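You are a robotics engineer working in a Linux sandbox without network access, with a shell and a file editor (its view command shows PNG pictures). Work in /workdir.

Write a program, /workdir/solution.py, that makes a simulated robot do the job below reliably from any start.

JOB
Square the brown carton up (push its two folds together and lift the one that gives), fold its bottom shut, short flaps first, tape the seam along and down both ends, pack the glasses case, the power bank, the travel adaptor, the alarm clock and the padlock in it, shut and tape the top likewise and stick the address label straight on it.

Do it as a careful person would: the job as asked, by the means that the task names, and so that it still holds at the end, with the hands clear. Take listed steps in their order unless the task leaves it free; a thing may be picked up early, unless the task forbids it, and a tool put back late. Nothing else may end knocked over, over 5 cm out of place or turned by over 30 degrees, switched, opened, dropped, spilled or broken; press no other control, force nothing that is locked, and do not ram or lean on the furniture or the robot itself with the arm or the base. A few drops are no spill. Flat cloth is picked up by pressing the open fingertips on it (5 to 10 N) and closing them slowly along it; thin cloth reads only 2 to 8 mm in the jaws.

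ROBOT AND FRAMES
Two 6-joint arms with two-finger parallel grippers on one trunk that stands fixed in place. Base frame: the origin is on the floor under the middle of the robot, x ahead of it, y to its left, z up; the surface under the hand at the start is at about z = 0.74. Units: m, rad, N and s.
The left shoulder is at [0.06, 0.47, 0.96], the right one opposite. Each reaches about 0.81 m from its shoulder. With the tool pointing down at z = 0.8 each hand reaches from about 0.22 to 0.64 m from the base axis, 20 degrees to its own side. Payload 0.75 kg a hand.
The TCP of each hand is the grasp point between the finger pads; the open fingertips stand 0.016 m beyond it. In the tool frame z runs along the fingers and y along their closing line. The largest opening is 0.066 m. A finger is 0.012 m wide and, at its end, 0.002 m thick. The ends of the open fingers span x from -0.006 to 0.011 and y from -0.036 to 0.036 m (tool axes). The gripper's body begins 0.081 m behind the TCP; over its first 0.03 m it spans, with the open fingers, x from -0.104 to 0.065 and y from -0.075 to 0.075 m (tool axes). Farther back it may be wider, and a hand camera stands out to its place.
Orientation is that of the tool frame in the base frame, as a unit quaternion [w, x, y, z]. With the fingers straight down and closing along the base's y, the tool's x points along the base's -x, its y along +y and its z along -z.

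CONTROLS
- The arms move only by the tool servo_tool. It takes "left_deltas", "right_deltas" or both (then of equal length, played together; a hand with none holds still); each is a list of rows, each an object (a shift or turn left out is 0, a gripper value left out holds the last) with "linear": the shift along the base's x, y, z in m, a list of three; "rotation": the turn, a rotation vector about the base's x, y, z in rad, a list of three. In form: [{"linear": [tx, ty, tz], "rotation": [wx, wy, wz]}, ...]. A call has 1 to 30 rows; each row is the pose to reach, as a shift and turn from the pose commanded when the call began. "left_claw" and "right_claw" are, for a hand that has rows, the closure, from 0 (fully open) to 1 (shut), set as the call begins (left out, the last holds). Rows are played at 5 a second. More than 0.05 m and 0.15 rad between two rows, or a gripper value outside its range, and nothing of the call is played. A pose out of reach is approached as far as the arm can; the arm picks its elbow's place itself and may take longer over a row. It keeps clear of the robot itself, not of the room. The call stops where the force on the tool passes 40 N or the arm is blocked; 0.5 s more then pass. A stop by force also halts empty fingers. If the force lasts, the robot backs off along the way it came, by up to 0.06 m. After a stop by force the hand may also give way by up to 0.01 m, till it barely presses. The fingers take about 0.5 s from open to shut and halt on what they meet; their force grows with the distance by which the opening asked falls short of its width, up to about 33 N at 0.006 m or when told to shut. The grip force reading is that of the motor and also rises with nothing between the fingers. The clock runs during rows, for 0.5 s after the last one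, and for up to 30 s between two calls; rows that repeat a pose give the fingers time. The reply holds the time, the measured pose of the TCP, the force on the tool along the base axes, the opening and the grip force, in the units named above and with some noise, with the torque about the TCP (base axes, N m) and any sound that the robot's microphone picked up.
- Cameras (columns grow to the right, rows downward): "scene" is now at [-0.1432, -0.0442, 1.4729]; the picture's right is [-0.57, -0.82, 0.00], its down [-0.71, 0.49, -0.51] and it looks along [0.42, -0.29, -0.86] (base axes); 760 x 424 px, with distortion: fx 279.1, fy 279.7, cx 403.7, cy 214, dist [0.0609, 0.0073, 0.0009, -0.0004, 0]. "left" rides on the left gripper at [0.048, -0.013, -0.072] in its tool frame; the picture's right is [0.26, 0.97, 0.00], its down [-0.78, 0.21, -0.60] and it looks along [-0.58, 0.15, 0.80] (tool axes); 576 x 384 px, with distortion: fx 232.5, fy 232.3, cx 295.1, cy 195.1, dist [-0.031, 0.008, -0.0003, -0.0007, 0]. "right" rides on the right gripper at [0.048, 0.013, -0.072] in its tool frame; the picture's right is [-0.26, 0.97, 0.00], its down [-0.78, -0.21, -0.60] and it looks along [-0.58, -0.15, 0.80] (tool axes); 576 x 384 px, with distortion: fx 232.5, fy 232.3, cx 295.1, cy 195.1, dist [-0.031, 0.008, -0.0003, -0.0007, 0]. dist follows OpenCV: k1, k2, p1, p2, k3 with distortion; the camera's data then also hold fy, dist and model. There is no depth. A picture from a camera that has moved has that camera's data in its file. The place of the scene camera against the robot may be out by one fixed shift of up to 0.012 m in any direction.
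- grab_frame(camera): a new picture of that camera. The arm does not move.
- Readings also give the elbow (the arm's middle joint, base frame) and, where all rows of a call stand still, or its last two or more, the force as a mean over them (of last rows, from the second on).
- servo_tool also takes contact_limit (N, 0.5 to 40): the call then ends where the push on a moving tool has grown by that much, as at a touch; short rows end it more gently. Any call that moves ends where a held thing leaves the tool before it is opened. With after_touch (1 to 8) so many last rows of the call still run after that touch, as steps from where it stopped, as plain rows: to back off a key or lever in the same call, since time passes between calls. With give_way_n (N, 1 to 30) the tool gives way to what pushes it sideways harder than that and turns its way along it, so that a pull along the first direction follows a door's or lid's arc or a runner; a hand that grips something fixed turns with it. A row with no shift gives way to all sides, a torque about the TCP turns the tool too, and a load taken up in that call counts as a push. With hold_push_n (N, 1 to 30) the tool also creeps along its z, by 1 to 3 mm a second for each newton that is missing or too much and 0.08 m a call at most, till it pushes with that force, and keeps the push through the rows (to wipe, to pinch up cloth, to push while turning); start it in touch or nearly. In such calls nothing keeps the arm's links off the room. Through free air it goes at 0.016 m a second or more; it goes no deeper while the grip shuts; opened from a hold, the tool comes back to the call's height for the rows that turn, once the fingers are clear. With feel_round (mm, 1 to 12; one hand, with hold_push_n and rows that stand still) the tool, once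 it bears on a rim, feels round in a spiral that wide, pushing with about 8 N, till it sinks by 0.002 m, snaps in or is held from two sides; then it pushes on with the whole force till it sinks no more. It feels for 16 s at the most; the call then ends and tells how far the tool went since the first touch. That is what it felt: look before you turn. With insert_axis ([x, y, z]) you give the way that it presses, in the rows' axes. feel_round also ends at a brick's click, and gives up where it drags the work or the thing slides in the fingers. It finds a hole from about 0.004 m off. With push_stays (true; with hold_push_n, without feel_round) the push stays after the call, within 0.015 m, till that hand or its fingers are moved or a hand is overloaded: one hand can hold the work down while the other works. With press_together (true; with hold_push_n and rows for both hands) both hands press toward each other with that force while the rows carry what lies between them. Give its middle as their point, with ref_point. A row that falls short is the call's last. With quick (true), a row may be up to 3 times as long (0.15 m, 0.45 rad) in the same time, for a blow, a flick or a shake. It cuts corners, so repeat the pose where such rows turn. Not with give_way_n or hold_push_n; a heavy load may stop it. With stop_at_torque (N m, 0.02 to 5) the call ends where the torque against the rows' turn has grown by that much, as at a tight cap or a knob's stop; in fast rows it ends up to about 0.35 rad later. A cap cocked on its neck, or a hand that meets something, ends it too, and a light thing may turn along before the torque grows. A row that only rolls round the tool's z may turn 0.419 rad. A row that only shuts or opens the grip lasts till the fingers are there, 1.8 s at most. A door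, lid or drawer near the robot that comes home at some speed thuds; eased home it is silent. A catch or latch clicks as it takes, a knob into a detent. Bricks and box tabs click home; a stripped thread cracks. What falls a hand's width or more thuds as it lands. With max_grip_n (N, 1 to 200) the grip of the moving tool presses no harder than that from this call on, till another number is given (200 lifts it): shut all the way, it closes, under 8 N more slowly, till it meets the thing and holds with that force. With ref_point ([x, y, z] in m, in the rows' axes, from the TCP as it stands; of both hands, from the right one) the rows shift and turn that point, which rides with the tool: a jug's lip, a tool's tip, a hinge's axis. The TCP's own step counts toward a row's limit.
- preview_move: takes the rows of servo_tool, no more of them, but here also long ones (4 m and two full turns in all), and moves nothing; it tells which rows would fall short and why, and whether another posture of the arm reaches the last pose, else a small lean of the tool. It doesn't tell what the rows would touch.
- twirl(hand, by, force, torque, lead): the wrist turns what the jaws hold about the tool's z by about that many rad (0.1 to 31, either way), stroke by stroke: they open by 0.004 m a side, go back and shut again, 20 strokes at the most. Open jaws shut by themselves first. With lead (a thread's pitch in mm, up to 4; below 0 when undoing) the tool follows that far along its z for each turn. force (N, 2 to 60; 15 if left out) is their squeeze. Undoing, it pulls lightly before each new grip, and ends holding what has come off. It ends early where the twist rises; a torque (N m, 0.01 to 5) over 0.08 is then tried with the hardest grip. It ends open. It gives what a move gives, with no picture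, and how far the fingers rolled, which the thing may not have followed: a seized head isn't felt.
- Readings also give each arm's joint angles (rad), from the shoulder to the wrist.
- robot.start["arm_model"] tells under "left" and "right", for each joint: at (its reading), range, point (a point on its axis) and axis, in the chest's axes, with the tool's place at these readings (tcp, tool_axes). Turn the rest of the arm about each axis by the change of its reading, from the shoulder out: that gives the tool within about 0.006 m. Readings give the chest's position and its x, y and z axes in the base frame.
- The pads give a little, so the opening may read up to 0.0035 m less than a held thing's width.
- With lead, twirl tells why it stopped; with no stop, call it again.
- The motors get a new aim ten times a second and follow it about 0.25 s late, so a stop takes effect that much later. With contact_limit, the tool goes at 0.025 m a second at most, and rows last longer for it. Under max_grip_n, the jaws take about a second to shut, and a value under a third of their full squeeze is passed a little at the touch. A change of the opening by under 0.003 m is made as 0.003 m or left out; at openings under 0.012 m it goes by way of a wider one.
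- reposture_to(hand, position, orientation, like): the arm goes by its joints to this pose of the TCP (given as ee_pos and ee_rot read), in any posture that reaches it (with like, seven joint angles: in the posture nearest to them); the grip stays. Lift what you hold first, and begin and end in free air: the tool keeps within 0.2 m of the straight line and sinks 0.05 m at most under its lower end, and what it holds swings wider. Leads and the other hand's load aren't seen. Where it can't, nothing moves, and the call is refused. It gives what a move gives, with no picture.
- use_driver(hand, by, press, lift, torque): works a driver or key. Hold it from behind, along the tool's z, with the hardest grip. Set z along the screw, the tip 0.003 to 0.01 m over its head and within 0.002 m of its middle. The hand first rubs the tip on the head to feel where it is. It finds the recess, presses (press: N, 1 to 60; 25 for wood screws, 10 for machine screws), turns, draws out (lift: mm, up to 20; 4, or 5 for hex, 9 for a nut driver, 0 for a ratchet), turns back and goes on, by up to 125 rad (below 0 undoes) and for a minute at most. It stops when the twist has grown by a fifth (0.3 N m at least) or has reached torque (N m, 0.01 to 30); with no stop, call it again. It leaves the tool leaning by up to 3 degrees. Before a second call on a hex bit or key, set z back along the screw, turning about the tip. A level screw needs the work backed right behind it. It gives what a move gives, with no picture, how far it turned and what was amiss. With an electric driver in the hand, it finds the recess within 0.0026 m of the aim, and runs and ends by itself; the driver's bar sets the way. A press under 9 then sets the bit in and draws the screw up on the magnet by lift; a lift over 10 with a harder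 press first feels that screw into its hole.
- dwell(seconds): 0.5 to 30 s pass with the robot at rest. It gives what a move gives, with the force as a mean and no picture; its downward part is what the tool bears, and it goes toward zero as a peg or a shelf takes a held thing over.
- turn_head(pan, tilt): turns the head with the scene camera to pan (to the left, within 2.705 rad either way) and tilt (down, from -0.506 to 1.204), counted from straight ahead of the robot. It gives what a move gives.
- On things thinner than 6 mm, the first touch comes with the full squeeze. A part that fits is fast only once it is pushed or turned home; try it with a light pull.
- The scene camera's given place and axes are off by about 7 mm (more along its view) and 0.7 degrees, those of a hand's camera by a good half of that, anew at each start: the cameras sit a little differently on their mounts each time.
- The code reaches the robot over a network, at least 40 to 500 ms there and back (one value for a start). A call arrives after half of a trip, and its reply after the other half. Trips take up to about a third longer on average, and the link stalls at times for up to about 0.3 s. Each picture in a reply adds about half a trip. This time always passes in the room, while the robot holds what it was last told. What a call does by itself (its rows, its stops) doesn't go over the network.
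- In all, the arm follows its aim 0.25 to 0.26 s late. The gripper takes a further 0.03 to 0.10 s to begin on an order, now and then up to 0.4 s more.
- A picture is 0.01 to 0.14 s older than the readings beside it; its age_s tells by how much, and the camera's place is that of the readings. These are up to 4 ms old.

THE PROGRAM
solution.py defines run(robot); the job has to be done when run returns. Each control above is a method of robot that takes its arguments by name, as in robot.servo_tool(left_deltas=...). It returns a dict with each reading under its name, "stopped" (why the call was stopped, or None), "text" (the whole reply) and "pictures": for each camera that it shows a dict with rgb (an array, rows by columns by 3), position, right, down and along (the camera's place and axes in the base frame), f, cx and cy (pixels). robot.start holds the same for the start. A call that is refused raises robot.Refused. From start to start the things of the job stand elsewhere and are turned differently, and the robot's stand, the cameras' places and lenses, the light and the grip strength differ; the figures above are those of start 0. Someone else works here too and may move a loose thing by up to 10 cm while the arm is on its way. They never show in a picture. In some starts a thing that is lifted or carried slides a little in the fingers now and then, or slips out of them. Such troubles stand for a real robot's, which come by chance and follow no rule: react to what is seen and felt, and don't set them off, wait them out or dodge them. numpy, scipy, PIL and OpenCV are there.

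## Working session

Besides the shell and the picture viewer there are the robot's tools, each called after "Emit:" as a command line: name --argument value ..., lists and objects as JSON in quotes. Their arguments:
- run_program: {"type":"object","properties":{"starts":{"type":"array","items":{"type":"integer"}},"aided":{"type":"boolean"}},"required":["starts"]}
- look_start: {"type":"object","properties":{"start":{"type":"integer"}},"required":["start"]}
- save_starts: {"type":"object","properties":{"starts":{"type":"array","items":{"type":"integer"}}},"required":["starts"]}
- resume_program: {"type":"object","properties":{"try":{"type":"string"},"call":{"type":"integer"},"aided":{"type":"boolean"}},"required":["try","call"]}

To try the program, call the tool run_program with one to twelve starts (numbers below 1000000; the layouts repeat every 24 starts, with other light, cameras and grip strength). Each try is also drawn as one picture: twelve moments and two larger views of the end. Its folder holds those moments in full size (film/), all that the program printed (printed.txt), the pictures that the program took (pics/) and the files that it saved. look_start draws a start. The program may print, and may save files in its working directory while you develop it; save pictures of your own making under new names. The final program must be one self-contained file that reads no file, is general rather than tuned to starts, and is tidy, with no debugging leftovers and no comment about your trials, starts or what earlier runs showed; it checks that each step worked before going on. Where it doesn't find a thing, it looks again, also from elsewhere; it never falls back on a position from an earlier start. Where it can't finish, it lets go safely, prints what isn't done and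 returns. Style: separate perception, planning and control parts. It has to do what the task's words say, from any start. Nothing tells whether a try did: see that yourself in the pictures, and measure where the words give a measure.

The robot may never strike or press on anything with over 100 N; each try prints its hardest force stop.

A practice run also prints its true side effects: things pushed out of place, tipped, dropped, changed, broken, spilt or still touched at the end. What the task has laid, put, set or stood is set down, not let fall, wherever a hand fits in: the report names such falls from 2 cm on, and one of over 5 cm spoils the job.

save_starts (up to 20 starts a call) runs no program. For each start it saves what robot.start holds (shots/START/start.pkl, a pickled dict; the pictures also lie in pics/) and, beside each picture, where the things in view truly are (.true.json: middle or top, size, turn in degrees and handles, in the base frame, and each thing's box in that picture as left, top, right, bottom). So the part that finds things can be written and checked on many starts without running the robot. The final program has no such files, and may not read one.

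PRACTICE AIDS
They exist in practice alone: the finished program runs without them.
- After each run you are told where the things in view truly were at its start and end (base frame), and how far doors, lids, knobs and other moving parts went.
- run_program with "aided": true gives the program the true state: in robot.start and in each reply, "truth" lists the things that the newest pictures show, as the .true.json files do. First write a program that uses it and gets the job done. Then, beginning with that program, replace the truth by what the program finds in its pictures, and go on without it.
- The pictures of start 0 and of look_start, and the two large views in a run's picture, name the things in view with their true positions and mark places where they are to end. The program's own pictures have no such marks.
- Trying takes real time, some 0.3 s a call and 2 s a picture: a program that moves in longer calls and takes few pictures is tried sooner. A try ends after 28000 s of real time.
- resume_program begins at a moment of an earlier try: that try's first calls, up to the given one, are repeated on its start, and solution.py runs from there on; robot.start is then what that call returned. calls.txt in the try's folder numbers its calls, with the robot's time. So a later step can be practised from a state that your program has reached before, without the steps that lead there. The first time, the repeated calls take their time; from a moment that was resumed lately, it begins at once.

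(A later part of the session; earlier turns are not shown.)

Emit:
run_program --starts '[4012,4016,4017,4013]' --aided true

```text
start 4012: the program ran to its end; ended at 892 s after 372 calls; force stops 0; side effects: none; picture: runs/145_start4012/film.png
truly, at the start (base frame, m): glasses case middle [0.391, 0.138, 0.757], turned 92.0 degrees; brown carton inside top [0.49, -0.297, 0.841], turned -100.0 degrees; power bank middle [0.336, -0.13, 0.751], turned 140.0 degrees; travel adaptor middle [0.587, 0.142, 0.759], turned -94.0 degrees; alarm clock middle [0.601, -0.117, 0.752], turned 60.0 degrees; padlock middle [0.472, -0.101, 0.749], turned 58.0 degrees; address label middle [0.571, 0.017, 0.815], turned -87.0 degrees; folded teal t-shirt middle [0.469, 0.705, 0.771], turned -89.0 degrees; folded teal t-shirt middle [0.461, 0.696, 0.75], turned -91.0 degrees; brown carton front bottom flap middle [0.435, -0.288, 0.742], turned to 0.0 degrees (shut 90.0, open 0.0); brown carton left bottom flap middle [0.444, -0.261, 0.749], turned to 0.0 degrees (shut 90.0, open 0.0); brown carton back bottom flap middle [0.401, -0.48, 0.752], turned to 0.0 degrees (shut 90.0, open 0.0); brown carton right bottom flap middle [0.4, -0.507, 0.745], turned to -0.0 degrees (shut 90.0, open 0.0); brown carton left wall middle [0.536, -0.277, 0.749], turned to 2.0 degrees (shut 90.0, open 0.0); brown carton back wall middle [0.497, -0.497, 0.752], turned to 178.0 degrees (shut 90.0, open 0.0); brown carton left top flap middle [0.628, -0.294, 0.749], turned to 0.0 degrees (shut 90.0, open 0.0)
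truly, at the end (base frame, m): brown carton middle [0.522, -0.264, 0.79], turned -77.0 degrees; glasses case middle [0.391, 0.138, 0.757], turned 92.0 degrees; brown carton inside top [0.425, -0.287, 0.748], turned -77.0 degrees; power bank middle [0.338, -0.861, 0.751], turned 150.0 degrees; travel adaptor middle [0.587, 0.142, 0.759], turned -94.0 degrees; alarm clock middle [0.435, -0.903, 0.752], turned -1.0 degrees; padlock middle [0.325, -0.961, 0.749], turned 90.0 degrees; address label middle [0.571, 0.017, 0.815], turned -87.0 degrees; brown carton back top flap middle [0.329, -0.309, 0.887], turned to 0.8 degrees (shut 90.0, open 0.0); brown carton right top flap middle [0.455, -0.409, 0.884], turned to 1.2 degrees (shut 90.0, open 0.0); folded teal t-shirt middle [0.469, 0.705, 0.771], turned -89.0 degrees; folded teal t-shirt middle [0.461, 0.696, 0.75], turned -91.0 degrees
truly, parts that move: brown carton front bottom flap turns from 90 (shut) to 0 (open) degrees: 0 at the start, -0.9 to 90.3 on the way, 90.1 at the end; brown carton left bottom flap turns from 90 (shut) to 0 (open) degrees: 0 at the start, 0 to 107.2 on the way, 89.9 at the end; brown carton back bottom flap turns from 90 (shut) to 0 (open) degrees: 0 at the start, 0 to 90.2 on the way, 90.1 at the end; brown carton right bottom flap turns from 90 (shut) to 0 (open) degrees: -0 at the start, -0 to 120.2 on the way, 89.9 at the end; brown carton left wall turns from 90 (shut) to 0 (open) degrees: 2 at the start, 2 to 135 on the way, 90 at the end; brown carton back wall turns from 90 (shut) to 0 (open) degrees: 178 at the start, 45 to 178 on the way, 90 at the end; brown carton left top flap turns from 90 (shut) to 0 (open) degrees: 0 at the start, 0 to 5 on the way, 1.4 at the end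; brown carton front top flap turns from 90 (shut) to 0 (open) degrees: 0 at the start, -3 to 4.4 on the way, 0.5 at the end

start 4016: the program ran to its end; ended at 1029 s after 363 calls; force stops 1, the hardest at 41 N; side effects: none; picture: runs/145_start4016/film.png
truly, at the start (base frame, m): brown carton middle [0.412, -0.213, 0.742], turned -87.0 degrees; glasses case middle [0.403, 0.158, 0.757], turned 85.0 degrees; brown carton inside top [0.37, -0.215, 0.841], turned -87.0 degrees; power bank middle [0.502, 0.092, 0.751], turned -6.0 degrees; travel adaptor middle [0.336, 0.021, 0.759], turned 73.0 degrees; alarm clock middle [0.462, -0.022, 0.752], turned 103.0 degrees; padlock middle [0.546, -0.014, 0.749], turned 75.0 degrees; address label middle [0.511, 0.2, 0.815], turned -89.0 degrees; brown carton back wall middle [0.422, -0.407, 0.752], turned to 178.0 degrees (shut 90.0, open 0.0); brown carton back top flap middle [0.52, -0.402, 0.752], turned to 0.0 degrees (shut 90.0, open 0.0); brown carton left wall middle [0.411, -0.185, 0.749], turned to 2.0 degrees (shut 90.0, open 0.0); brown carton front top flap middle [0.51, -0.208, 0.742], turned to 0.0 degrees (shut 90.0, open 0.0); brown carton back bottom flap middle [0.325, -0.412, 0.752], turned to 0.0 degrees (shut 90.0, open 0.0); brown carton left top flap middle [0.504, -0.18, 0.749], turned to 0.0 degrees (shut 90.0, open 0.0); brown carton front bottom flap middle [0.315, -0.218, 0.742], turned to 0.0 degrees (shut 90.0, open 0.0); brown carton left bottom flap middle [0.317, -0.19, 0.749], turned to 0.0 degrees (shut 90.0, open 0.0)
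truly, at the end (base frame, m): brown carton middle [0.412, -0.213, 0.742], turned -87.0 degrees; glasses case middle [0.377, 0.237, 0.757], turned 59.0 degrees; power bank middle [0.502, 0.092, 0.751], turned -6.0 degrees; alarm clock middle [0.31, -0.782, 0.752], turned 120.0 degrees; padlock middle [0.461, -0.813, 0.749], turned 59.0 degrees; address label middle [0.511, 0.2, 0.815], turned -89.0 degrees; label feeder middle [0.529, 0.2, 0.777], turned -89.0 degrees; brown carton left wall middle [0.411, -0.185, 0.749], turned to 2.0 degrees (shut 90.0, open 0.0); brown carton left top flap middle [0.504, -0.18, 0.749], turned to 0.0 degrees (shut 90.0, open 0.0); brown carton left bottom flap middle [0.317, -0.19, 0.749], turned to 0.0 degrees (shut 90.0, open 0.0); brown carton front top flap middle [0.51, -0.208, 0.742], turned to 0.0 degrees (shut 90.0, open 0.0); brown carton front bottom flap middle [0.315, -0.218, 0.742], turned to 0.0 degrees (shut 90.0, open 0.0)
truly, parts that move: brown carton back wall turns from 90 (shut) to 0 (open) degrees: 178 at the start, 178 to 178 on the way, 178 at the end; brown carton back top flap turns from 90 (shut) to 0 (open) degrees: 0 at the start, 0 to 0 on the way, 0 at the end; brown carton left wall turns from 90 (shut) to 0 (open) degrees: 2 at the start, 2 to 2 on the way, 2 at the end; brown carton front top flap turns from 90 (shut) to 0 (open) degrees: 0 at the start, 0 to 0 on the way, 0 at the end; brown carton back bottom flap turns from 90 (shut) to 0 (open) degrees: 0 at the start, 0 to 0 on the way, 0 at the end; brown carton left top flap turns from 90 (shut) to 0 (open) degrees: 0 at the start, 0 to 0 on the way, 0 at the end; brown carton front bottom flap turns from 90 (shut) to 0 (open) degrees: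 0 at the start, 0 to 0 on the way, 0 at the end; brown carton left bottom flap turns from 90 (shut) to 0 (open) degrees: 0 at the start, 0 to 0 on the way, 0 at the end

start 4017: the program ran to its end; ended at 907 s after 424 calls; force stops 0; side effects: none; picture: runs/145_start4017/film.png
truly, at the start (base frame, m): glasses case middle [0.418, 0.102, 0.757], turned 3.0 degrees; brown carton inside top [0.482, -0.252, 0.841], turned -99.0 degrees; power bank middle [0.432, 0.015, 0.751], turned 7.0 degrees; travel adaptor middle [0.361, -0.066, 0.759], turned -38.0 degrees; alarm clock middle [0.464, 0.228, 0.752], turned -124.0 degrees; padlock middle [0.541, 0.021, 0.749], turned 174.0 degrees; address label middle [0.652, 0.112, 0.815], turned -121.0 degrees; brown carton left bottom flap middle [0.435, -0.216, 0.749], turned to 0.0 degrees (shut 90.0, open 0.0); brown carton front bottom flap middle [0.427, -0.243, 0.742], turned to 0.0 degrees (shut 90.0, open 0.0); folded teal t-shirt middle [0.519, 0.755, 0.771], turned -89.0 degrees; folded teal t-shirt middle [0.511, 0.746, 0.75], turned -91.0 degrees; brown carton left wall middle [0.528, -0.231, 0.749], turned to 2.0 degrees (shut 90.0, open 0.0); brown carton back bottom flap middle [0.397, -0.436, 0.752], turned to 0.0 degrees (shut 90.0, open 0.0); brown carton right bottom flap middle [0.397, -0.464, 0.745], turned to -0.0 degrees (shut 90.0, open 0.0); brown carton left top flap middle [0.62, -0.245, 0.749], turned to 0.0 degrees (shut 90.0, open 0.0); brown carton back wall middle [0.494, -0.451, 0.752], turned to 178.0 degrees (shut 90.0, open 0.0)
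truly, at the end (base frame, m): brown carton middle [0.855, -0.173, 0.898], turned -82.0 degrees; glasses case middle [0.463, 0.12, 0.757], turned 0.0 degrees; brown carton inside top [0.801, -0.18, 0.805], turned -82.0 degrees; power bank middle [0.422, -0.773, 0.751], turned 0.0 degrees; travel adaptor middle [0.5, -0.82, 0.759], turned -30.0 degrees; alarm clock middle [0.464, 0.228, 0.752], turned -124.0 degrees; padlock middle [0.541, 0.021, 0.749], turned 174.0 degrees; address label middle [0.652, 0.112, 0.815], turned -121.0 degrees
truly, parts that move: brown carton left bottom flap turns from 90 (shut) to 0 (open) degrees: 0 at the start, 0 to 106 on the way, 89.9 at the end; brown carton front bottom flap turns from 90 (shut) to 0 (open) degrees: 0 at the start, -0.5 to 90.3 on the way, 90.1 at the end; brown carton left wall turns from 90 (shut) to 0 (open) degrees: 2 at the start, 2 to 135 on the way, 89.9 at the end; brown carton back bottom flap turns from 90 (shut) to 0 (open) degrees: 0 at the start, 0 to 90.3 on the way, 90.1 at the end; brown carton right bottom flap turns from 90 (shut) to 0 (open) degrees: -0 at the start, -0 to 121.5 on the way, 89.9 at the end; brown carton left top flap turns from 90 (shut) to 0 (open) degrees: 0 at the start, 0 to 1 on the way, 0.8 at the end; brown carton back wall turns from 90 (shut) to 0 (open) degrees: 178 at the start, 45 to 178 on the way, 90 at the end; brown carton front top flap turns from 90 (shut) to 0 (open) degrees: 0 at the start, -2.5 to 5.4 on the way, -1.1 at the end

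start 4013: the program ran to its end; ended at 902 s after 400 calls; force stops 0; side effects: none; picture: runs/145_start4013/film.png
truly, at the start (base frame, m): brown carton middle [0.399, -0.353, 0.742], turned -85.0 degrees; glasses case middle [0.386, 0.136, 0.757], turned 74.0 degrees; brown carton inside top [0.357, -0.357, 0.841], turned -85.0 degrees; power bank middle [0.431, -0.06, 0.751], turned -94.0 degrees; travel adaptor middle [0.26, -0.168, 0.759], turned -68.0 degrees; alarm clock middle [0.339, -0.153, 0.752], turned -101.0 degrees; padlock middle [0.572, -0.167, 0.749], turned -108.0 degrees; address label middle [0.559, -0.018, 0.815], turned -75.0 degrees; label feeder middle [0.576, -0.013, 0.777], turned -75.0 degrees; brown carton left bottom flap middle [0.303, -0.334, 0.749], turned to 0.0 degrees (shut 90.0, open 0.0); brown carton front bottom flap middle [0.302, -0.362, 0.742], turned to 0.0 degrees (shut 90.0, open 0.0); brown carton left wall middle [0.396, -0.325, 0.749], turned to 2.0 degrees (shut 90.0, open 0.0); brown carton back bottom flap middle [0.32, -0.556, 0.752], turned to 0.0 degrees (shut 90.0, open 0.0); brown carton back wall middle [0.417, -0.547, 0.752], turned to 178.0 degrees (shut 90.0, open 0.0); brown carton left top flap middle [0.49, -0.317, 0.749], turned to 0.0 degrees (shut 90.0, open 0.0); brown carton front top flap middle [0.496, -0.344, 0.742], turned to 0.0 degrees (shut 90.0, open 0.0)
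truly, at the end (base frame, m): brown carton middle [0.502, -0.271, 0.79], turned -77.0 degrees; glasses case middle [0.403, 0.138, 0.757], turned 90.0 degrees; brown carton inside top [0.405, -0.293, 0.748], turned -77.0 degrees; power bank middle [0.315, -0.96, 0.751], turned -90.0 degrees; travel adaptor middle [0.258, -0.762, 0.759], turned -90.0 degrees; alarm clock middle [0.51, 0.098, 0.752], turned -117.0 degrees; padlock middle [0.281, 0.075, 0.749], turned 0.0 degrees; address label middle [0.559, -0.018, 0.815], turned -75.0 degrees; brown carton back top flap middle [0.309, -0.316, 0.887], turned to 0.4 degrees (shut 90.0, open 0.0); brown carton right top flap middle [0.434, -0.416, 0.884], turned to 1.3 degrees (shut 90.0, open 0.0); folded teal t-shirt middle [0.419, 0.655, 0.771], turned -89.0 degrees; folded teal t-shirt middle [0.411, 0.646, 0.75], turned -91.0 degrees; brown carton right wall middle [0.434, -0.417, 0.79], turned to 90.0 degrees (shut 90.0, open 0.0); brown carton back wall middle [0.308, -0.316, 0.79], turned to 90.0 degrees (shut 90.0, open 0.0)
truly, parts that move: brown carton left bottom flap turns from 90 (shut) to 0 (open) degrees: 0 at the start, 0 to 107.3 on the way, 89.9 at the end; brown carton front bottom flap turns from 90 (shut) to 0 (open) degrees: 0 at the start, -0.4 to 90.3 on the way, 90.1 at the end; brown carton left wall turns from 90 (shut) to 0 (open) degrees: 2 at the start, 2 to 135 on the way, 90 at the end; brown carton back bottom flap turns from 90 (shut) to 0 (open) degrees: 0 at the start, -0.1 to 90.2 on the way, 90.1 at the end; brown carton back wall turns from 90 (shut) to 0 (open) degrees: 178 at the start, 45 to 178 on the way, 90 at the end; brown carton left top flap turns from 90 (shut) to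 0 (open) degrees: 0 at the start, 0 to 5.8 on the way, 1.5 at the end; brown carton front top flap turns from 90 (shut) to 0 (open) degrees: 0 at the start, -2.6 to 6.8 on the way, 0.4 at the end; brown carton back top flap turns from 90 (shut) to 0 (open) degrees: 0 at the start, -0.5 to 3.1 on the way, 0.4 at the end
```

```bash
cd /workdir; sed -n '/STEP 9/,$p' runs/145_start4017/log.txt | head -75 | cut -c1-170; grep -n "TURNING_OVER" -B1 -A16 src/42_motions.py | head -70; grep -n "def plan_turn" -A28 src/44_sites.py
```

```text
STEP 9 turn the carton over 323 t=762 cpu=69
[324 t=766] l p=[0.174 0.616 1.086] e=[-1  1 -4] re=[0 0 0] f=[2 1 1] op=0.066
[325 t=767] r p=[ 0.174 -0.616  1.089] e=[-2  0  0] re=[0 0 0] f=[ 1 -5  2] op=0.0658
FIT 326 (0.4158, -0.2561, 29.7) [90.3 86.9 90.  87.  89.9] | T [0.334, -0.307, 0.886] yaw 30.0 tilt 90 frontB=90.2 rightB=90 right=90
[328 t=768] l p=[0.174 0.616 1.086] e=[-1  1 -4] re=[0 0 0] f=[2 1 1] op=0.066
[329 t=768] r p=[ 0.174 -0.616  1.089] e=[-2  0 -1] re=[0 0 0] f=[ 1 -3  1] op=0.0658
FIT 330 (0.4158, -0.2561, 29.6) [90.2 86.9 90.  87.5 89.9] | T [0.334, -0.307, 0.886] yaw 30.0 tilt 90 frontB=90.2 rightB=90 right=90
[331 t=776] l p=[0.462 0.006 0.985] e=[135 106  65] re=[ 3  3 15] f=[-6  8  3] op=0.066
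[332 t=777] l p=[ 0.323 -0.101  0.922] e=[-5 -1  2] re=[0 0 0] f=[-4  8  6] op=0.066
[333 t=780] r p=[ 0.5   -0.412  0.921] e=[-1 -1  1] re=[0 0 0] f=[-12   3   1] op=0.0658
[334 t=782] l p=[ 0.343 -0.129  0.923] e=[-1  2  3] re=[0 0 0] f=[-8 16  4] op=0.0658
[334 t=782] r p=[ 0.485 -0.388  0.921] e=[ 1 -7  1] re=[ 0  0 -1] f=[15 -6 -3] op=0.0658
[335 t=783] l p=[ 0.343 -0.13   0.923] e=[-1  1  3] re=[0 0 0] f=[-10  20   4] op=0.0658
[335 t=783] r p=[ 0.484 -0.389  0.921] e=[ 0 -8  1] re=[ 0 -1  0] f=[ 10 -10  -4] op=0.0658
[336 t=784] l p=[ 0.343 -0.13   0.923] e=[-1  0  3] re=[0 0 0] f=[-9 19  3] op=0.0658
[336 t=784] r p=[ 0.484 -0.389  0.921] e=[ 0 -8  1] re=[ 0 -1  0] f=[  9 -10  -4] op=0.0658
[337 t=785] l p=[ 0.35  -0.128  0.923] e=[-1 -1  3] re=[0 0 0] f=[-5  8  0] op=0.0658
[337 t=785] r p=[ 0.479 -0.393  0.919] e=[  0 -10  -1] re=[0 0 0] f=[ 18 -12  -2] op=0.0658
[338 t=785] l p=[ 0.356 -0.125  0.923] e=[-1  0  3] re=[0 0 0] f=[-8 14  4] op=0.0658
[338 t=785] r p=[ 0.474 -0.395  0.92 ] e=[ 0 -9  0] re=[0 0 0] f=[ 16 -13  -2] op=0.0658
[339 t=786] l p=[ 0.365 -0.121  0.923] e=[0 1 3] re=[0 0 0] f=[-11  21   6] op=0.0658
[339 t=786] r p=[ 0.468 -0.398  0.92 ] e=[ 0 -9  0] re=[0 0 0] f=[ 15 -13  -2] op=0.0658
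[340 t=787] l p=[ 0.374 -0.118  0.923] e=[3 1 3] re=[0 0 0] f=[-11  22   6] op=0.0658
[340 t=787] r p=[ 0.463 -0.4    0.919] e=[  0 -10  -1] re=[0 0 0] f=[ 16 -13  -2] op=0.0658
[341 t=788] l p=[ 0.381 -0.115  0.922] e=[3 2 2] re=[0 0 0] f=[-10  21   6] op=0.0658
[341 t=788] r p=[ 0.457 -0.401  0.92 ] e=[ 0 -9  0] re=[0 0 0] f=[ 14 -14  -3] op=0.0658
[342 t=788] l p=[ 0.388 -0.112  0.923] e=[3 3 3] re=[0 0 0] f=[-10  17   5] op=0.0658
[342 t=788] r p=[ 0.452 -0.401  0.92 ] e=[ 0 -8  0] re=[0 0 0] f=[ 13 -12  -2] op=0.0658
[343 t=790] l p=[ 0.388 -0.112  0.922] e=[3 3 2] re=[0 0 0] f=[-7 10  5] op=0.0658
[343 t=790] r p=[ 0.454 -0.401  0.92 ] e=[ 2 -8  0] re=[ 0  0 -1] f=[12 -7 -2] op=0.0658
[344 t=792] l p=[ 0.376 -0.081  0.919] e=[-1  0 -1] re=[0 0 0] f=[  6 -11  -9] op=0.066
[344 t=792] r p=[ 0.459 -0.427  0.92 ] e=[-1  1  0] re=[0 0 0] f=[-8  4  0] op=0.0658
[345 t=798] l p=[0.394 0.622 1.075] e=[218   7 -15] re=[ 14  -9 -27] f=[9 3 2] op=0.066
[346 t=800] l p=[0.177 0.616 1.089] e=[1 1 0] re=[0 0 0] f=[4 3 4] op=0.066
[347 t=803] r p=[ 0.175 -0.616  1.091] e=[ 0 -1  2] re=[0 0 0] f=[ 2 -4  5] op=0.0658
FIT 348 (0.4230, -0.2521, 13.4) [90.5 87.1 90.  86.4 89.8] | T [0.331, -0.276, 0.886] yaw 14.0 tilt 90 frontB=90.1 rightB=89.9 right=90
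[349 t=809] l p=[ 0.379 -0.08   0.901] e=[-2 -3  2] re=[0 0 0] f=[-7 10  4] op=0.066
[350 t=812] r p=[ 0.463 -0.427  0.9  ] e=[-1  0  1] re=[0 0 0] f=[-10   5   2] op=0.0658
[351 t=814] l p=[ 0.393 -0.108  0.899] e=[4 3 0] re=[0 0 0] f=[-5 13  5] op=0.066
[351 t=814] r p=[ 0.458 -0.401  0.899] e=[ 1 -8  0] re=[ 0  0 -1] f=[13 -8 -6] op=0.0658
[352 t=816] l p=[ 0.394 -0.109  0.901] e=[4 3 1] re=[ 0 -1  0] f=[-6 19  3] op=0.066
[352 t=816] r p=[ 0.456 -0.401  0.901] e=[ 0 -8  1] re=[ 0 -1 -1] f=[ 11 -16  -5] op=0.0658
[353 t=816] l p=[ 0.394 -0.109  0.901] e=[4 3 1] re=[ 0 -1  0] f=[-8 20  4] op=0.066
[353 t=816] r p=[ 0.456 -0.401  0.901] e=[ 0 -8  1] re=[ 0 -1 -1] f=[ 10 -16  -5] op=0.0658
[354 t=818] l p=[ 0.4   -0.11   0.927] e=[11  5 -1] re=[ 0 -1  1] f=[ 8  0 -8] op=0.0658
[354 t=818] r p=[ 0.455 -0.403  0.928] e=[-1 -6  0] re=[0 0 0] f=[  6 -15  -1] op=0.0658
[355 t=819] l p=[ 0.396 -0.117  0.939] e=[5 3 3] re=[0 0 0] f=[-8 21  6] op=0.0658
[355 t=819] r p=[ 0.457 -0.405  0.937] e=[-1 -5  2] re=[0 0 0] f=[-8 -8  5] op=0.0656
[356 t=821] l p=[ 0.401 -0.117  0.937] e=[10  6  6] re=[-1  0  1] f=[-10  24   5] op=0.0656
[356 t=821] r p=[ 0.459 -0.407  0.937] e=[ 0 -3  6] re=[0 0 0] f=[-5 -6  8] op=0.0649
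[357 t=822] l p=[ 0.405 -0.124  0.931] e=[14  5 25] re=[-3  0  1] f=[-11  27  14] op=0.064
[357 t=822] r p=[ 0.461 -0.415  0.915] e=[ 1 -5  9] re=[0 0 0] f=[-6 -9 12] op=0.064
[358 t=824] l p=[ 0.399 -0.133  0.913] e=[ 9  2 22] re=[-2 -1  0] f=[-12  26  12] op=0.0647
[358 t=824] r p=[ 0.46  -0.421  0.898] e=[ 1 -6  6] re=[ 1 -1 -1] f=[ -5 -10   9] op=0.0649
[359 t=826] l p=[ 0.402 -0.139  0.898] e=[13  2 27] re=[-3  0  1] f=[-6 19  8] op=0.066
[359 t=826] r p=[ 0.46  -0.428  0.882] e=[ 2 -9 11] re=[ 1  0 -1] f=[ 10 -16   2] op=0.0656
[360 t=827] l p=[ 0.39  -0.147  0.849] e=[4 0 9] re=[-1 -1  0] f=[-8 22  7] op=0.0658
[360 t=827] r p=[ 0.454 -0.432  0.845] e=[  0 -10   5] re=[ 0  0 -1] f=[ 12 -16  -2] op=0.0658
[361 t=828] l p=[ 0.378 -0.157  0.828] e=[-8 -9 13] re=[-1  0 -1] f=[-5  9  6] op=0.066
[361 t=828] r p=[ 0.449 -0.408  0.818] e=[-6 14  3] re=[1 1 2] f=[-8 -1  4] op=0.0658
[362 t=830] l p=[ 0.373 -0.16   0.812] e=[-13 -13  16] re=[-2 -1 -2] f=[-5 10  7] op=0.066
[362 t=830] r p=[ 0.446 -0.402  0.797] e=[-8 20  2] re=[1 1 3] f=[-8  2  5] op=0.0658
[363 t=831] l p=[ 0.384 -0.152  0.801] e=[-2 -4  6] re=[-1  0 -1] f=[-3  6  5] op=0.066
[363 t=831] r p=[ 0.452 -0.421  0.794] e=[-2  1 -1] re=[0 0 0] f=[-4  2  2] op=0.0658
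[364 t=833] l p=[ 0.377 -0.114  0.794] e=[ 0  0 -1] re=[0 0 0] f=[  8 -12 -10] op=0.066
[364 t=833] r p=[ 0.462 -0.455  0.797] e=[-1  2  1] re=[0 0 0] f=[-9  5  4] op=0.0658
[365 t=840] l p=[0.177 0.616 1.088] e=[ 1  1 -1] re=[0 0 0] f=[2 4 5] op=0.066
[366 t=845] r p=[ 0.176 -0.616  1.09 ] e=[1 0 0] re=[0 0 0] f=[ 2 -2  5] op=0.0658
turn_over: the carton is not to be made out
WHERE 367 Trouble attempt:27 turn_over:24 find_turned:14 find_standing:13 fit_carton:120
[368 t=847] l p=[0.176 0.616 1.087] e=[ 1  0 -2] re=[0 0 0] f=[1 3 2] op=0.066
[368 t=847] r p=[ 0.176 -0.616  1.089] e=[ 0 -1  0] re=[0 0 0] f=[ 2 -2  6] op=0.0658
[369 t=848] l p=[0.176 0.616 1.087] e=[ 1  0 -2] re=[0 0 0] f=[1 4 1] op=0.066
[370 t=850] l p=[0.168 0.606 1.166] e=[ 1  1 -1] re=[0 0 0] f=[ 0 -3 -8] op=0.066
[371 t=851] r p=[ 0.176 -0.616  1.089] e=[0 0 0] re=[0 0 0] f=[ 2 -2  2] op=0.0658
12-STANDING_UP = ((0, 0.86), (25, 0.905), (50, 0.925), (75, 0.912), (90, 0.897), (90, 0.883))
13:TURNING_OVER = ((0, 0.897), (20, 0.928), (45, 0.938), (70, 0.932), (100, 0.905), (130, 0.888), (155, 0.865),
14-                (180, 0.83), (180, 0.805), (180, 0.785))
15-# the gun's tilt on the top, by the roller's u
16-TAPE_TILTS = (-0.115, -0.09, 0.02, 0.06, 0.115), (3, -6, -12, -18, -34)
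17-# The roller's u and height over the top, the gun's tilt, and its push along U and up: at the places where the tape is
18-# pressed on, one after the other, and on the ways through the air that lead to the first place of each face.
19-TAPE_PLACES = np.array([(-0.1405, -0.03, 50, 5, 0), (-0.1405, -0.005, 47, 5, 0.5)]
20-                       + [(u, 0.012, np.interp(u, *TAPE_TILTS), 1.2, -4.5)
21-                          for u in np.clip(np.linspace(-0.118, 0.118, 12), -0.115, 0.115)]
22-                       + [(0.1405, -0.006, -63, -6.5, 0), (0.1405, -0.025, -63, -6.5, 0)])
23-TAPE_LEADS = {0: ((-0.16, 0.035, 35, 0, 0), (-0.16, -0.03, 50, 0, 0), (-0.146, -0.03, 50, 0, 0)),
24-              2: ((-0.145, 0, 40, 0, 1), (-0.141, 0.021, 25, 0, 0), (-0.116, 0.021, 6, 0.5, 0)),
25-              14: ((0.124, 0.02, -45, 0, 0), (0.148, 0.017, -58, 0, 0), (0.148, -0.006, -63, 0, 0))}
26-# each item's lane (far or near) and u in the carton, the end that the hand's camera faces, and the hand's tilt
27-PLACES = {'glasses case': (-1, -0.043, -1, 0), 'power bank': (1, -0.068, -1, 8), 'travel adaptor': (1, 0.012, 1, 0),
28-          'alarm clock': (-1, 0.066, 1, 9), 'padlock': (1, 0.066, 1, 9)}
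29-# the fingertips' place along the label, their height and their pitch as they lay it down, far end first
213:def plan_turn(start, goal, steps, hold, body, blocks):
214-    """How to turn the carton through steps (angle, height) on its way between two frames, clear of the blocks.
215-
216-    body(angle) gives its points about the hands' axis. Gives a rating, the frames and the steps.
217-    """
218-    angles, heights = np.transpose(steps)
219-    progress = (angles - angles[0]) / (angles[-1] - angles[0])
220-    bulge = np.minimum(1.5 * np.sin(np.pi * progress), 1)
221-    straight = start.numbers + np.outer(progress, frames_between(start, goal, 2)[1].numbers - start.numbers)
222-
223-    def way(back, aside, lift):
224-        frames = [Frame(*numbers).moved(-back * part, -aside * part) for numbers, part in zip(straight, bulge)]
225-        lifted = np.c_[angles, heights + lift * bulge]
226-        marks = np.c_[[frame.numbers for frame in frames], lifted]
227-        marks = np.linspace(marks[:-1], marks[1:], 3, axis=1).reshape(-1, 5)[1:-1]
228-        points = np.array([Frame(*mark[:3]).world(body(mark[3]) + mark[4] * Z) for mark in marks])
229-        ratings = [1, min(block.distance(points).min() for block in blocks) / 0.02]
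230-        for side, end in END_OF.items():
231-            poses = [frame.pose(hold(*step, end)) for frame, step in zip(frames, lifted)]
232-            ratings += list(rate_motion(side, poses, blocks) + (0, 0.3))
233-        return min(ratings) + 0.2 * np.minimum(ratings, 1).mean() - 2 * norm((back, aside, lift)), frames, lifted
234-
235-    return max((way(*bend) for bend in product((0, 0.02, 0.04, 0.06), (0, 0.03, -0.03), (0, 0.02, 0.04))),
236-               key=lambda result: result[0])
237-
238-
239-def plan_flat_slide(start, goal, table, blocks):
240-    """The legs of the flat carton's way, each as its frames and the hands' poses on it.
241-
```

```bash
cd /workdir && sed -n '/STEP 2/,$p' runs/145_start4016/log.txt | grep -v "^\[" | cut -c1-200 | head -40; grep -n "^\[\(16[0-9]\|17[0-9]\|18[0-9]\) " runs/145_start4016/log.txt | cut -c1-150; sed -n 1,116p src/46_moving_items.py
```

```text
STEP 2 make room 47 t=132 cpu=40
MOVE travel adaptor ('right', (90, 90, 0, 0), (0.3200, -0.6200, 90.0))
MOVE alarm clock ('right', (0, 75, 0, 0), (0.3200, -0.7800, 30.0))
MOVE glasses case ('left', (180, 90, 0, -0.042), (0.3800, 0.2400, 60.0))
   >> 90 stopped in row 5 (left hand): the force on the tool passed its limit at 41 N (the readings are from after the stop); the commanded pose is now the mea
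clear_next: stopped in row 5 (left hand): the force on the tool passed its limit at 41 N (the readings are from after the stop); the commanded pose is now the measured one
WHERE 90 Stopped attempt:27 clear_next:255 <genexpr>:255 put_aside:264 carry:208 take:167 move:177 play:157
MOVE glasses case ('left', (180, 90, 0, -0.042), (0.3800, 0.2400, 60.0))
PUSH 118 padlock (0.5642, -0.0127, 169.5) 0.0 ('right', array([-0.138,  0.026,  0.   ]), 0, 48)
MOVE padlock ('left', (180, 75, 0, 0), (0.3400, 0.3000, 150.0))
   >> 137 stopped in row 4 (left hand): the held thing left the tool; the commanded pose is now the measured one
clear_next: stopped in row 4 (left hand): the held thing left the tool; the commanded pose is now the measured one
WHERE 137 Stopped attempt:27 clear_next:255 <genexpr>:255 put_aside:264 carry:208 take:182 move:177 play:157
MOVE padlock ('right', (0, 105, -12, 0), (0.4800, -0.8200, 150.0))
PUSH 166 power bank (0.5071, 0.0971, -4.0) -2.0 ('right', array([-0.11 ,  0.008,  0.   ]), 8, 38)
PUSH 176 power bank (0.5071, 0.0971, -4.0) -2.0 ('right', array([-0.11 ,  0.008,  0.   ]), 8, 38)
PUSH 186 power bank (0.5071, 0.0971, -4.0) -2.0 ('right', array([-0.11 ,  0.008,  0.   ]), 8, 38)
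PUSH 196 power bank (0.5071, 0.0971, -4.0) -2.0 ('right', array([-0.11 ,  0.008,  0.   ]), 8, 38)
PUSH 206 power bank (0.5071, 0.0971, -4.0) -2.0 ('right', array([-0.11 ,  0.008,  0.   ]), 8, 38)
PUSH 216 power bank (0.5071, 0.0971, -4.0) -2.0 ('right', array([-0.11 ,  0.008,  0.   ]), 8, 38)
PUSH 226 power bank (0.5071, 0.0971, -4.0) -2.0 ('right', array([-0.11 ,  0.008,  0.   ]), 8, 38)
PUSH 236 power bank (0.5071, 0.0971, -4.0) -2.0 ('right', array([-0.11 ,  0.008,  0.   ]), 8, 38)
PUSH 246 power bank (0.5071, 0.0971, -4.0) -2.0 ('right', array([-0.11 ,  0.008,  0.   ]), 8, 38)
PUSH 256 power bank (0.5071, 0.0971, -4.0) -2.0 ('right', array([-0.11 ,  0.008,  0.   ]), 8, 38)
PUSH 266 power bank (0.5071, 0.0971, -4.0) -2.0 ('right', array([-0.11 ,  0.008,  0.   ]), 8, 38)
PUSH 276 power bank (0.5071, 0.0971, -4.0) -2.0 ('right', array([-0.11 ,  0.008,  0.   ]), 8, 38)
PUSH 286 power bank (0.5071, 0.0971, -4.0) -2.0 ('right', array([-0.11 ,  0.008,  0.   ]), 8, 38)
PUSH 296 power bank (0.5071, 0.0971, -4.0) -2.0 ('right', array([-0.11 ,  0.008,  0.   ]), 8, 38)
PUSH 306 power bank (0.5071, 0.0971, -4.0) -2.0 ('right', array([-0.11 ,  0.008,  0.   ]), 8, 38)
PUSH 316 power bank (0.5071, 0.0971, -4.0) -2.0 ('right', array([-0.11 ,  0.008,  0.   ]), 8, 38)
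PUSH 326 power bank (0.5071, 0.0971, -4.0) -2.0 ('right', array([-0.11 ,  0.008,  0.   ]), 8, 38)
PUSH 336 power bank (0.5071, 0.0971, -4.0) -2.0 ('right', array([-0.11 ,  0.008,  0.   ]), 8, 38)
PUSH 346 power bank (0.5071, 0.0971, -4.0) -2.0 ('right', array([-0.11 ,  0.008,  0.   ]), 8, 38)
PUSH 356 power bank (0.5071, 0.0971, -4.0) -2.0 ('right', array([-0.11 ,  0.008,  0.   ]), 8, 38)
FAILED 363 Traceback (most recent call last):
  File "/workdir/dev/hooks.py", line 124, in whole
    j.attempt(*step)
    ~~~~~~~~~^^^^^^^
  File "/workdir/src/60_job.py", line 27, in attempt
    return step(*arguments)
140:[160 t=411] r p=[ 0.477 -0.817  0.813] e=[0 1 2] re=[0 0 0] f=[1 0 3] op=0.0389
141:[161 t=413] r p=[ 0.477 -0.817  0.762] e=[0 1 1] re=[0 0 0] f=[0 0 5] op=0.0389
142:[162 t=415] r p=[ 0.477 -0.817  0.762] e=[0 1 1] re=[0 0 0] f=[-4  5  0] op=0.0548
143:[163 t=416] r p=[ 0.468 -0.819  0.819] e=[ 1  0 -1] re=[0 0 0] f=[ 10 -10  -6] op=0.0548
144:[164 t=417] l p=[0.175 0.615 1.088] e=[ 0 -1 -2] re=[0 0 0] f=[0 1 1] op=0.0659
145:[165 t=422] r p=[ 0.176 -0.617  1.091] e=[ 0 -2  1] re=[0 0 0] f=[ 2 -4  2] op=0.0659
147:[167 t=430] l p=[0.175 0.615 1.088] e=[ 0 -1 -2] re=[0 0 0] f=[ 0  0 -1] op=0.0659
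148:[168 t=436] r p=[0.497 0.091 0.821] e=[-4  2  6] re=[ 0 -1  0] f=[-10 -13   5] op=0.0
149:[169 t=438] r p=[0.499 0.091 0.779] e=[-2  2  4] re=[0 0 0] f=[ -9 -13   6] op=0.0
150:[170 t=440] r p=[0.499 0.092 0.776] e=[-2  3  1] re=[0 0 1] f=[-8 -9 11] op=0.0
151:[171 t=443] r p=[0.368 0.1   0.754] e=[-23   3 -21] re=[-2  2  2] f=[  6   8 -11] op=0.0
152:[172 t=445] r p=[0.388 0.095 0.768] e=[-3 -2 -6] re=[-1  0  0] f=[ 1  2 -7] op=0.0
153:[173 t=446] r p=[0.4   0.096 0.823] e=[-1  0 -2] re=[0 0 0] f=[ 2  2 -6] op=0.0
154:[174 t=447] l p=[0.175 0.615 1.088] e=[-1 -1 -2] re=[0 0 0] f=[0 0 0] op=0.0659
155:[175 t=454] r p=[ 0.178 -0.614  1.091] e=[2 1 1] re=[0 0 0] f=[ 3 -4  4] op=0.0659
157:[177 t=461] l p=[0.175 0.615 1.088] e=[-1 -1 -2] re=[0 0 0] f=[0 0 0] op=0.0659
158:[178 t=468] r p=[0.498 0.089 0.818] e=[-2  0  3] re=[0 0 0] f=[ -9 -12   4] op=0.0
159:[179 t=469] r p=[0.501 0.09  0.778] e=[0 1 3] re=[0 0 0] f=[-10 -11   6] op=0.0
160:[180 t=471] r p=[0.501 0.09  0.776] e=[0 1 1] re=[0 0 0] f=[-5 -5 10] op=0.0
161:[181 t=474] r p=[0.371 0.098 0.753] e=[-20   2 -21] re=[-2  2  2] f=[  6   9 -10] op=0.0
162:[182 t=476] r p=[0.388 0.095 0.77 ] e=[-3 -2 -5] re=[-1  0  0] f=[ 2  3 -9] op=0.0
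163:[183 t=477] r p=[0.4   0.095 0.824] e=[-1 -1 -1] re=[0 0 0] f=[ 1  2 -7] op=0.0
164:[184 t=478] l p=[0.175 0.615 1.088] e=[-1 -1 -1] re=[0 0 0] f=[0 0 0] op=0.0659
165:[185 t=485] r p=[ 0.178 -0.618  1.088] e=[ 3 -2 -1] re=[0 0 0] f=[ 3 -3  5] op=0.0659
167:[187 t=492] l p=[0.175 0.615 1.088] e=[-1 -1 -1] re=[0 0 0] f=[ 0  0 -1] op=0.0659
168:[188 t=499] r p=[0.498 0.092 0.817] e=[-2  3  2] re=[0 0 0] f=[-10 -12   3] op=0.0
169:[189 t=500] r p=[0.5   0.093 0.779] e=[0 4 5] re=[0 0 0] f=[ -9 -13   5] op=0.0
# ======================================================================== planning: moving items about

SPOTS = np.array(list(product(np.arange(0.24, 0.63, 0.02), np.arange(-0.98, 0.46, 0.02), range(0, 360, 30))))
Carry = namedtuple('Carry', 'merit side hold spot')
Push = namedtuple('Push', 'merit side poses downward')


def holds(name, for_packing=False):
    """The ways to hold an item, as (yaw, pitch, lean, offset from its middle), the plainest first."""
    oblong = ITEMS[name].length > 1.5 * ITEMS[name].width
    yaws = (0, 180) if oblong or name == 'padlock' else (0, 90, 180, 270)
    if for_packing:
        return [(yaw, 90, 0, 0) for yaw in yaws if name != 'padlock' or yaw == 180]
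    offsets = (0, 0.3 * ITEMS[name].length, -0.3 * ITEMS[name].length) if oblong else (0,)
    leans = (0, -12, 12, -22, 22) if ITEMS[name].height > 0.03 else (0, -12, 12)
    return sorted(product(yaws, (90, 75, 60, 45, 105, 120), leans, offsets), key=awkwardness)


def plain_holds(name):
    return [hold for hold in holds(name) if hold[1] in (90, 60) and not any(hold[2:])]


def awkwardness(hold):
    return abs(hold[1] - 90) / 200 + (hold[2] / 25) ** 2 + abs(hold[3]) * 10


def holding_stage(side, name, hold):
    block = item_block(name, BASE)
    body = slab(*np.c_[block.centre - block.half, block.centre + block.half][:2], TABLE_Z + 0.01, 0.05)
    return Stage([(side, [grasping(*hold, 0.07), grasping(*hold)])], body, body[:, :2])


def rate_holds(side, name, options, spots, table, blocks):
    """For each spot, the rating of the best of these holds."""
    return np.max([holding_stage(side, name, hold).rate(spots, table, blocks, 0) for hold in options], 0)


def rate_hold_here(side, name, hold, frame, fixed, loose):
    """How well an item can be taken where it lies; the fingers may brush the loose things beside it."""
    p, R = stacked(frame.poses([grasping(*hold, 0.07), grasping(*hold, 0.03), grasping(*hold)]))
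    room, path = best_postures(side, p, R)
    brush = clearance(side, path, hand_balls(ITEMS[name].width + 0.01), loose + fixed).min()
    free = clearance(side, path, hand_balls(), fixed).min()
    return min(room / 0.15, free / 0.005, 1) + min(brush, 0.003) / 0.015 - 0.2


def ease_of_taking(name, frame, fixed, loose):
    """How easily either hand can take an item where it lies; below 0 it hardly can."""
    return max(rate_hold_here(side, name, hold, frame, fixed, loose) - awkwardness(hold)
               for side in SIDES for hold in holds(name))


def out_of_the_way(name, spots, swept):
    """Which spots keep an item clear of the balls that the work sweeps through."""
    item = ITEMS[name]
    low = swept[swept[:, 2] - swept[:, 3] < TABLE_Z + item.height + 0.015]
    body = holding_stage('left', name, holds(name)[0]).body
    points = np.c_[spots[:, :2], np.zeros(len(spots))][:, None] + body @ about(2, rad(spots[:, 2])).swapaxes(1, 2)
    touched = [KDTree(low[low[:, 3] == radius, :2]).query(points[..., :2], distance_upper_bound=radius + 0.015)[0]
               < np.inf for radius in np.unique(low[:, 3])]
    return ~np.any(touched, (0, 2))


def plan_carry(name, frame, worth, table, fixed, loose):
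    """The best way to bring an item to one of SPOTS, whose worth is given for each hand; None if there is none."""
    best = Carry(0, None, None, None)
    for side, values in worth.items():
        spots, values = SPOTS[values > 0], values[values > 0]
        here = [(rate_hold_here(side, name, hold, frame, fixed, loose), hold) for hold in holds(name)]
        here = sorted((entry for entry in here if entry[0] > -0.3), key=lambda entry: awkwardness(entry[1]) - entry[0])
        for rating, hold in here[:10] if len(spots) else ():
            there = holding_stage(side, name, hold).rate(spots, table, fixed + loose, 0.3)
            way = norm(spots[:, :2] - frame.numbers[:2], axis=1) + np.abs(wrap(spots[:, 2] - frame.yaw)) / 1000
            merit = np.where(there > 0.3, values + rating + np.minimum(there, 1) - awkwardness(hold) - way, 0)
            if merit.max() > best.merit:
                best = Carry(merit.max(), side, hold, Frame(*spots[merit.argmax()]))
    return best if best.side else None


def plan_move(name, frame, wanted, usable, table, fixed, loose, by_stages):
    """A carry to a usable spot that is wanted or, by stages, to one from which the other hand can go on; or None."""
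    carry = plan_carry(name, frame, dict.fromkeys(SIDES, wanted * usable), table, fixed, loose)
    if carry or not by_stages:
        return carry
    worth = {side: 3.0 * usable * (rate_holds(other, name, plain_holds(name), SPOTS, table, fixed + loose) > 0.7)
             for side, other in (SIDES, SIDES[::-1])}
    return plan_carry(name, frame, worth, table, fixed, loose)


def plan_push(name, frame, table, fixed, loose, least):
    """A way to slide an item, from behind or from on top, to where it can be taken with more than the least ease."""
    options, body = [], holding_stage('left', name, holds(name)[0]).body
    for way, distance in product((X, -X, Y, -Y), (0.04, 0.07, 0.11)):
        points = frame.world(body + np.linspace(0, distance, 6)[:, None, None] * way)
        gaps = np.min([block.distance(points).min(1) for block in fixed + loose], 0)
        if gaps.min() < min(gaps[0], 0.008) - 0.004 or on_table(table, points).min() < 0.02:
            continue
        ease = ease_of_taking(name, frame.moved(*distance * way[:2]), fixed, loose)
        if ease <= least:
            continue
        hands = product(SIDES, (90, 70, 58, 48, 38, 30), (0, -25, 25), (None, 0.018, 0.026, 0.035))
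        for side, pitch, swing, gap in hands:
            head = heading(frame.origin - SHOULDER[side]) + swing - frame.yaw
            start = behind_item(name, way, head, pitch, gap) if gap else on_item(name, head, pitch)
            end = shifted(start, (distance + (gap or 0.005) - 0.005) * way)
            poses = frame.poses([shifted(start, 0.04 * Z), start, end])
            room, path = best_postures(side, *stacked(filled_in(poses)))
            free = clearance(side, path, hand_balls(0), fixed + loose).min()
            if gap:
                free = min(free, clearance(side, path[:3], hand_balls(0), [item_block(name, frame)]).min())
            if room > -0.1 and free > 0.003:
                merit = ease - distance + 4 * min(room, 0.05) + 30 * min(free, 0.012) - 0.2 * (not gap)
                options.append(Push(merit, side, poses, 0 if gap else 8))
    return max(options, key=lambda option: option.merit, default=None)
```

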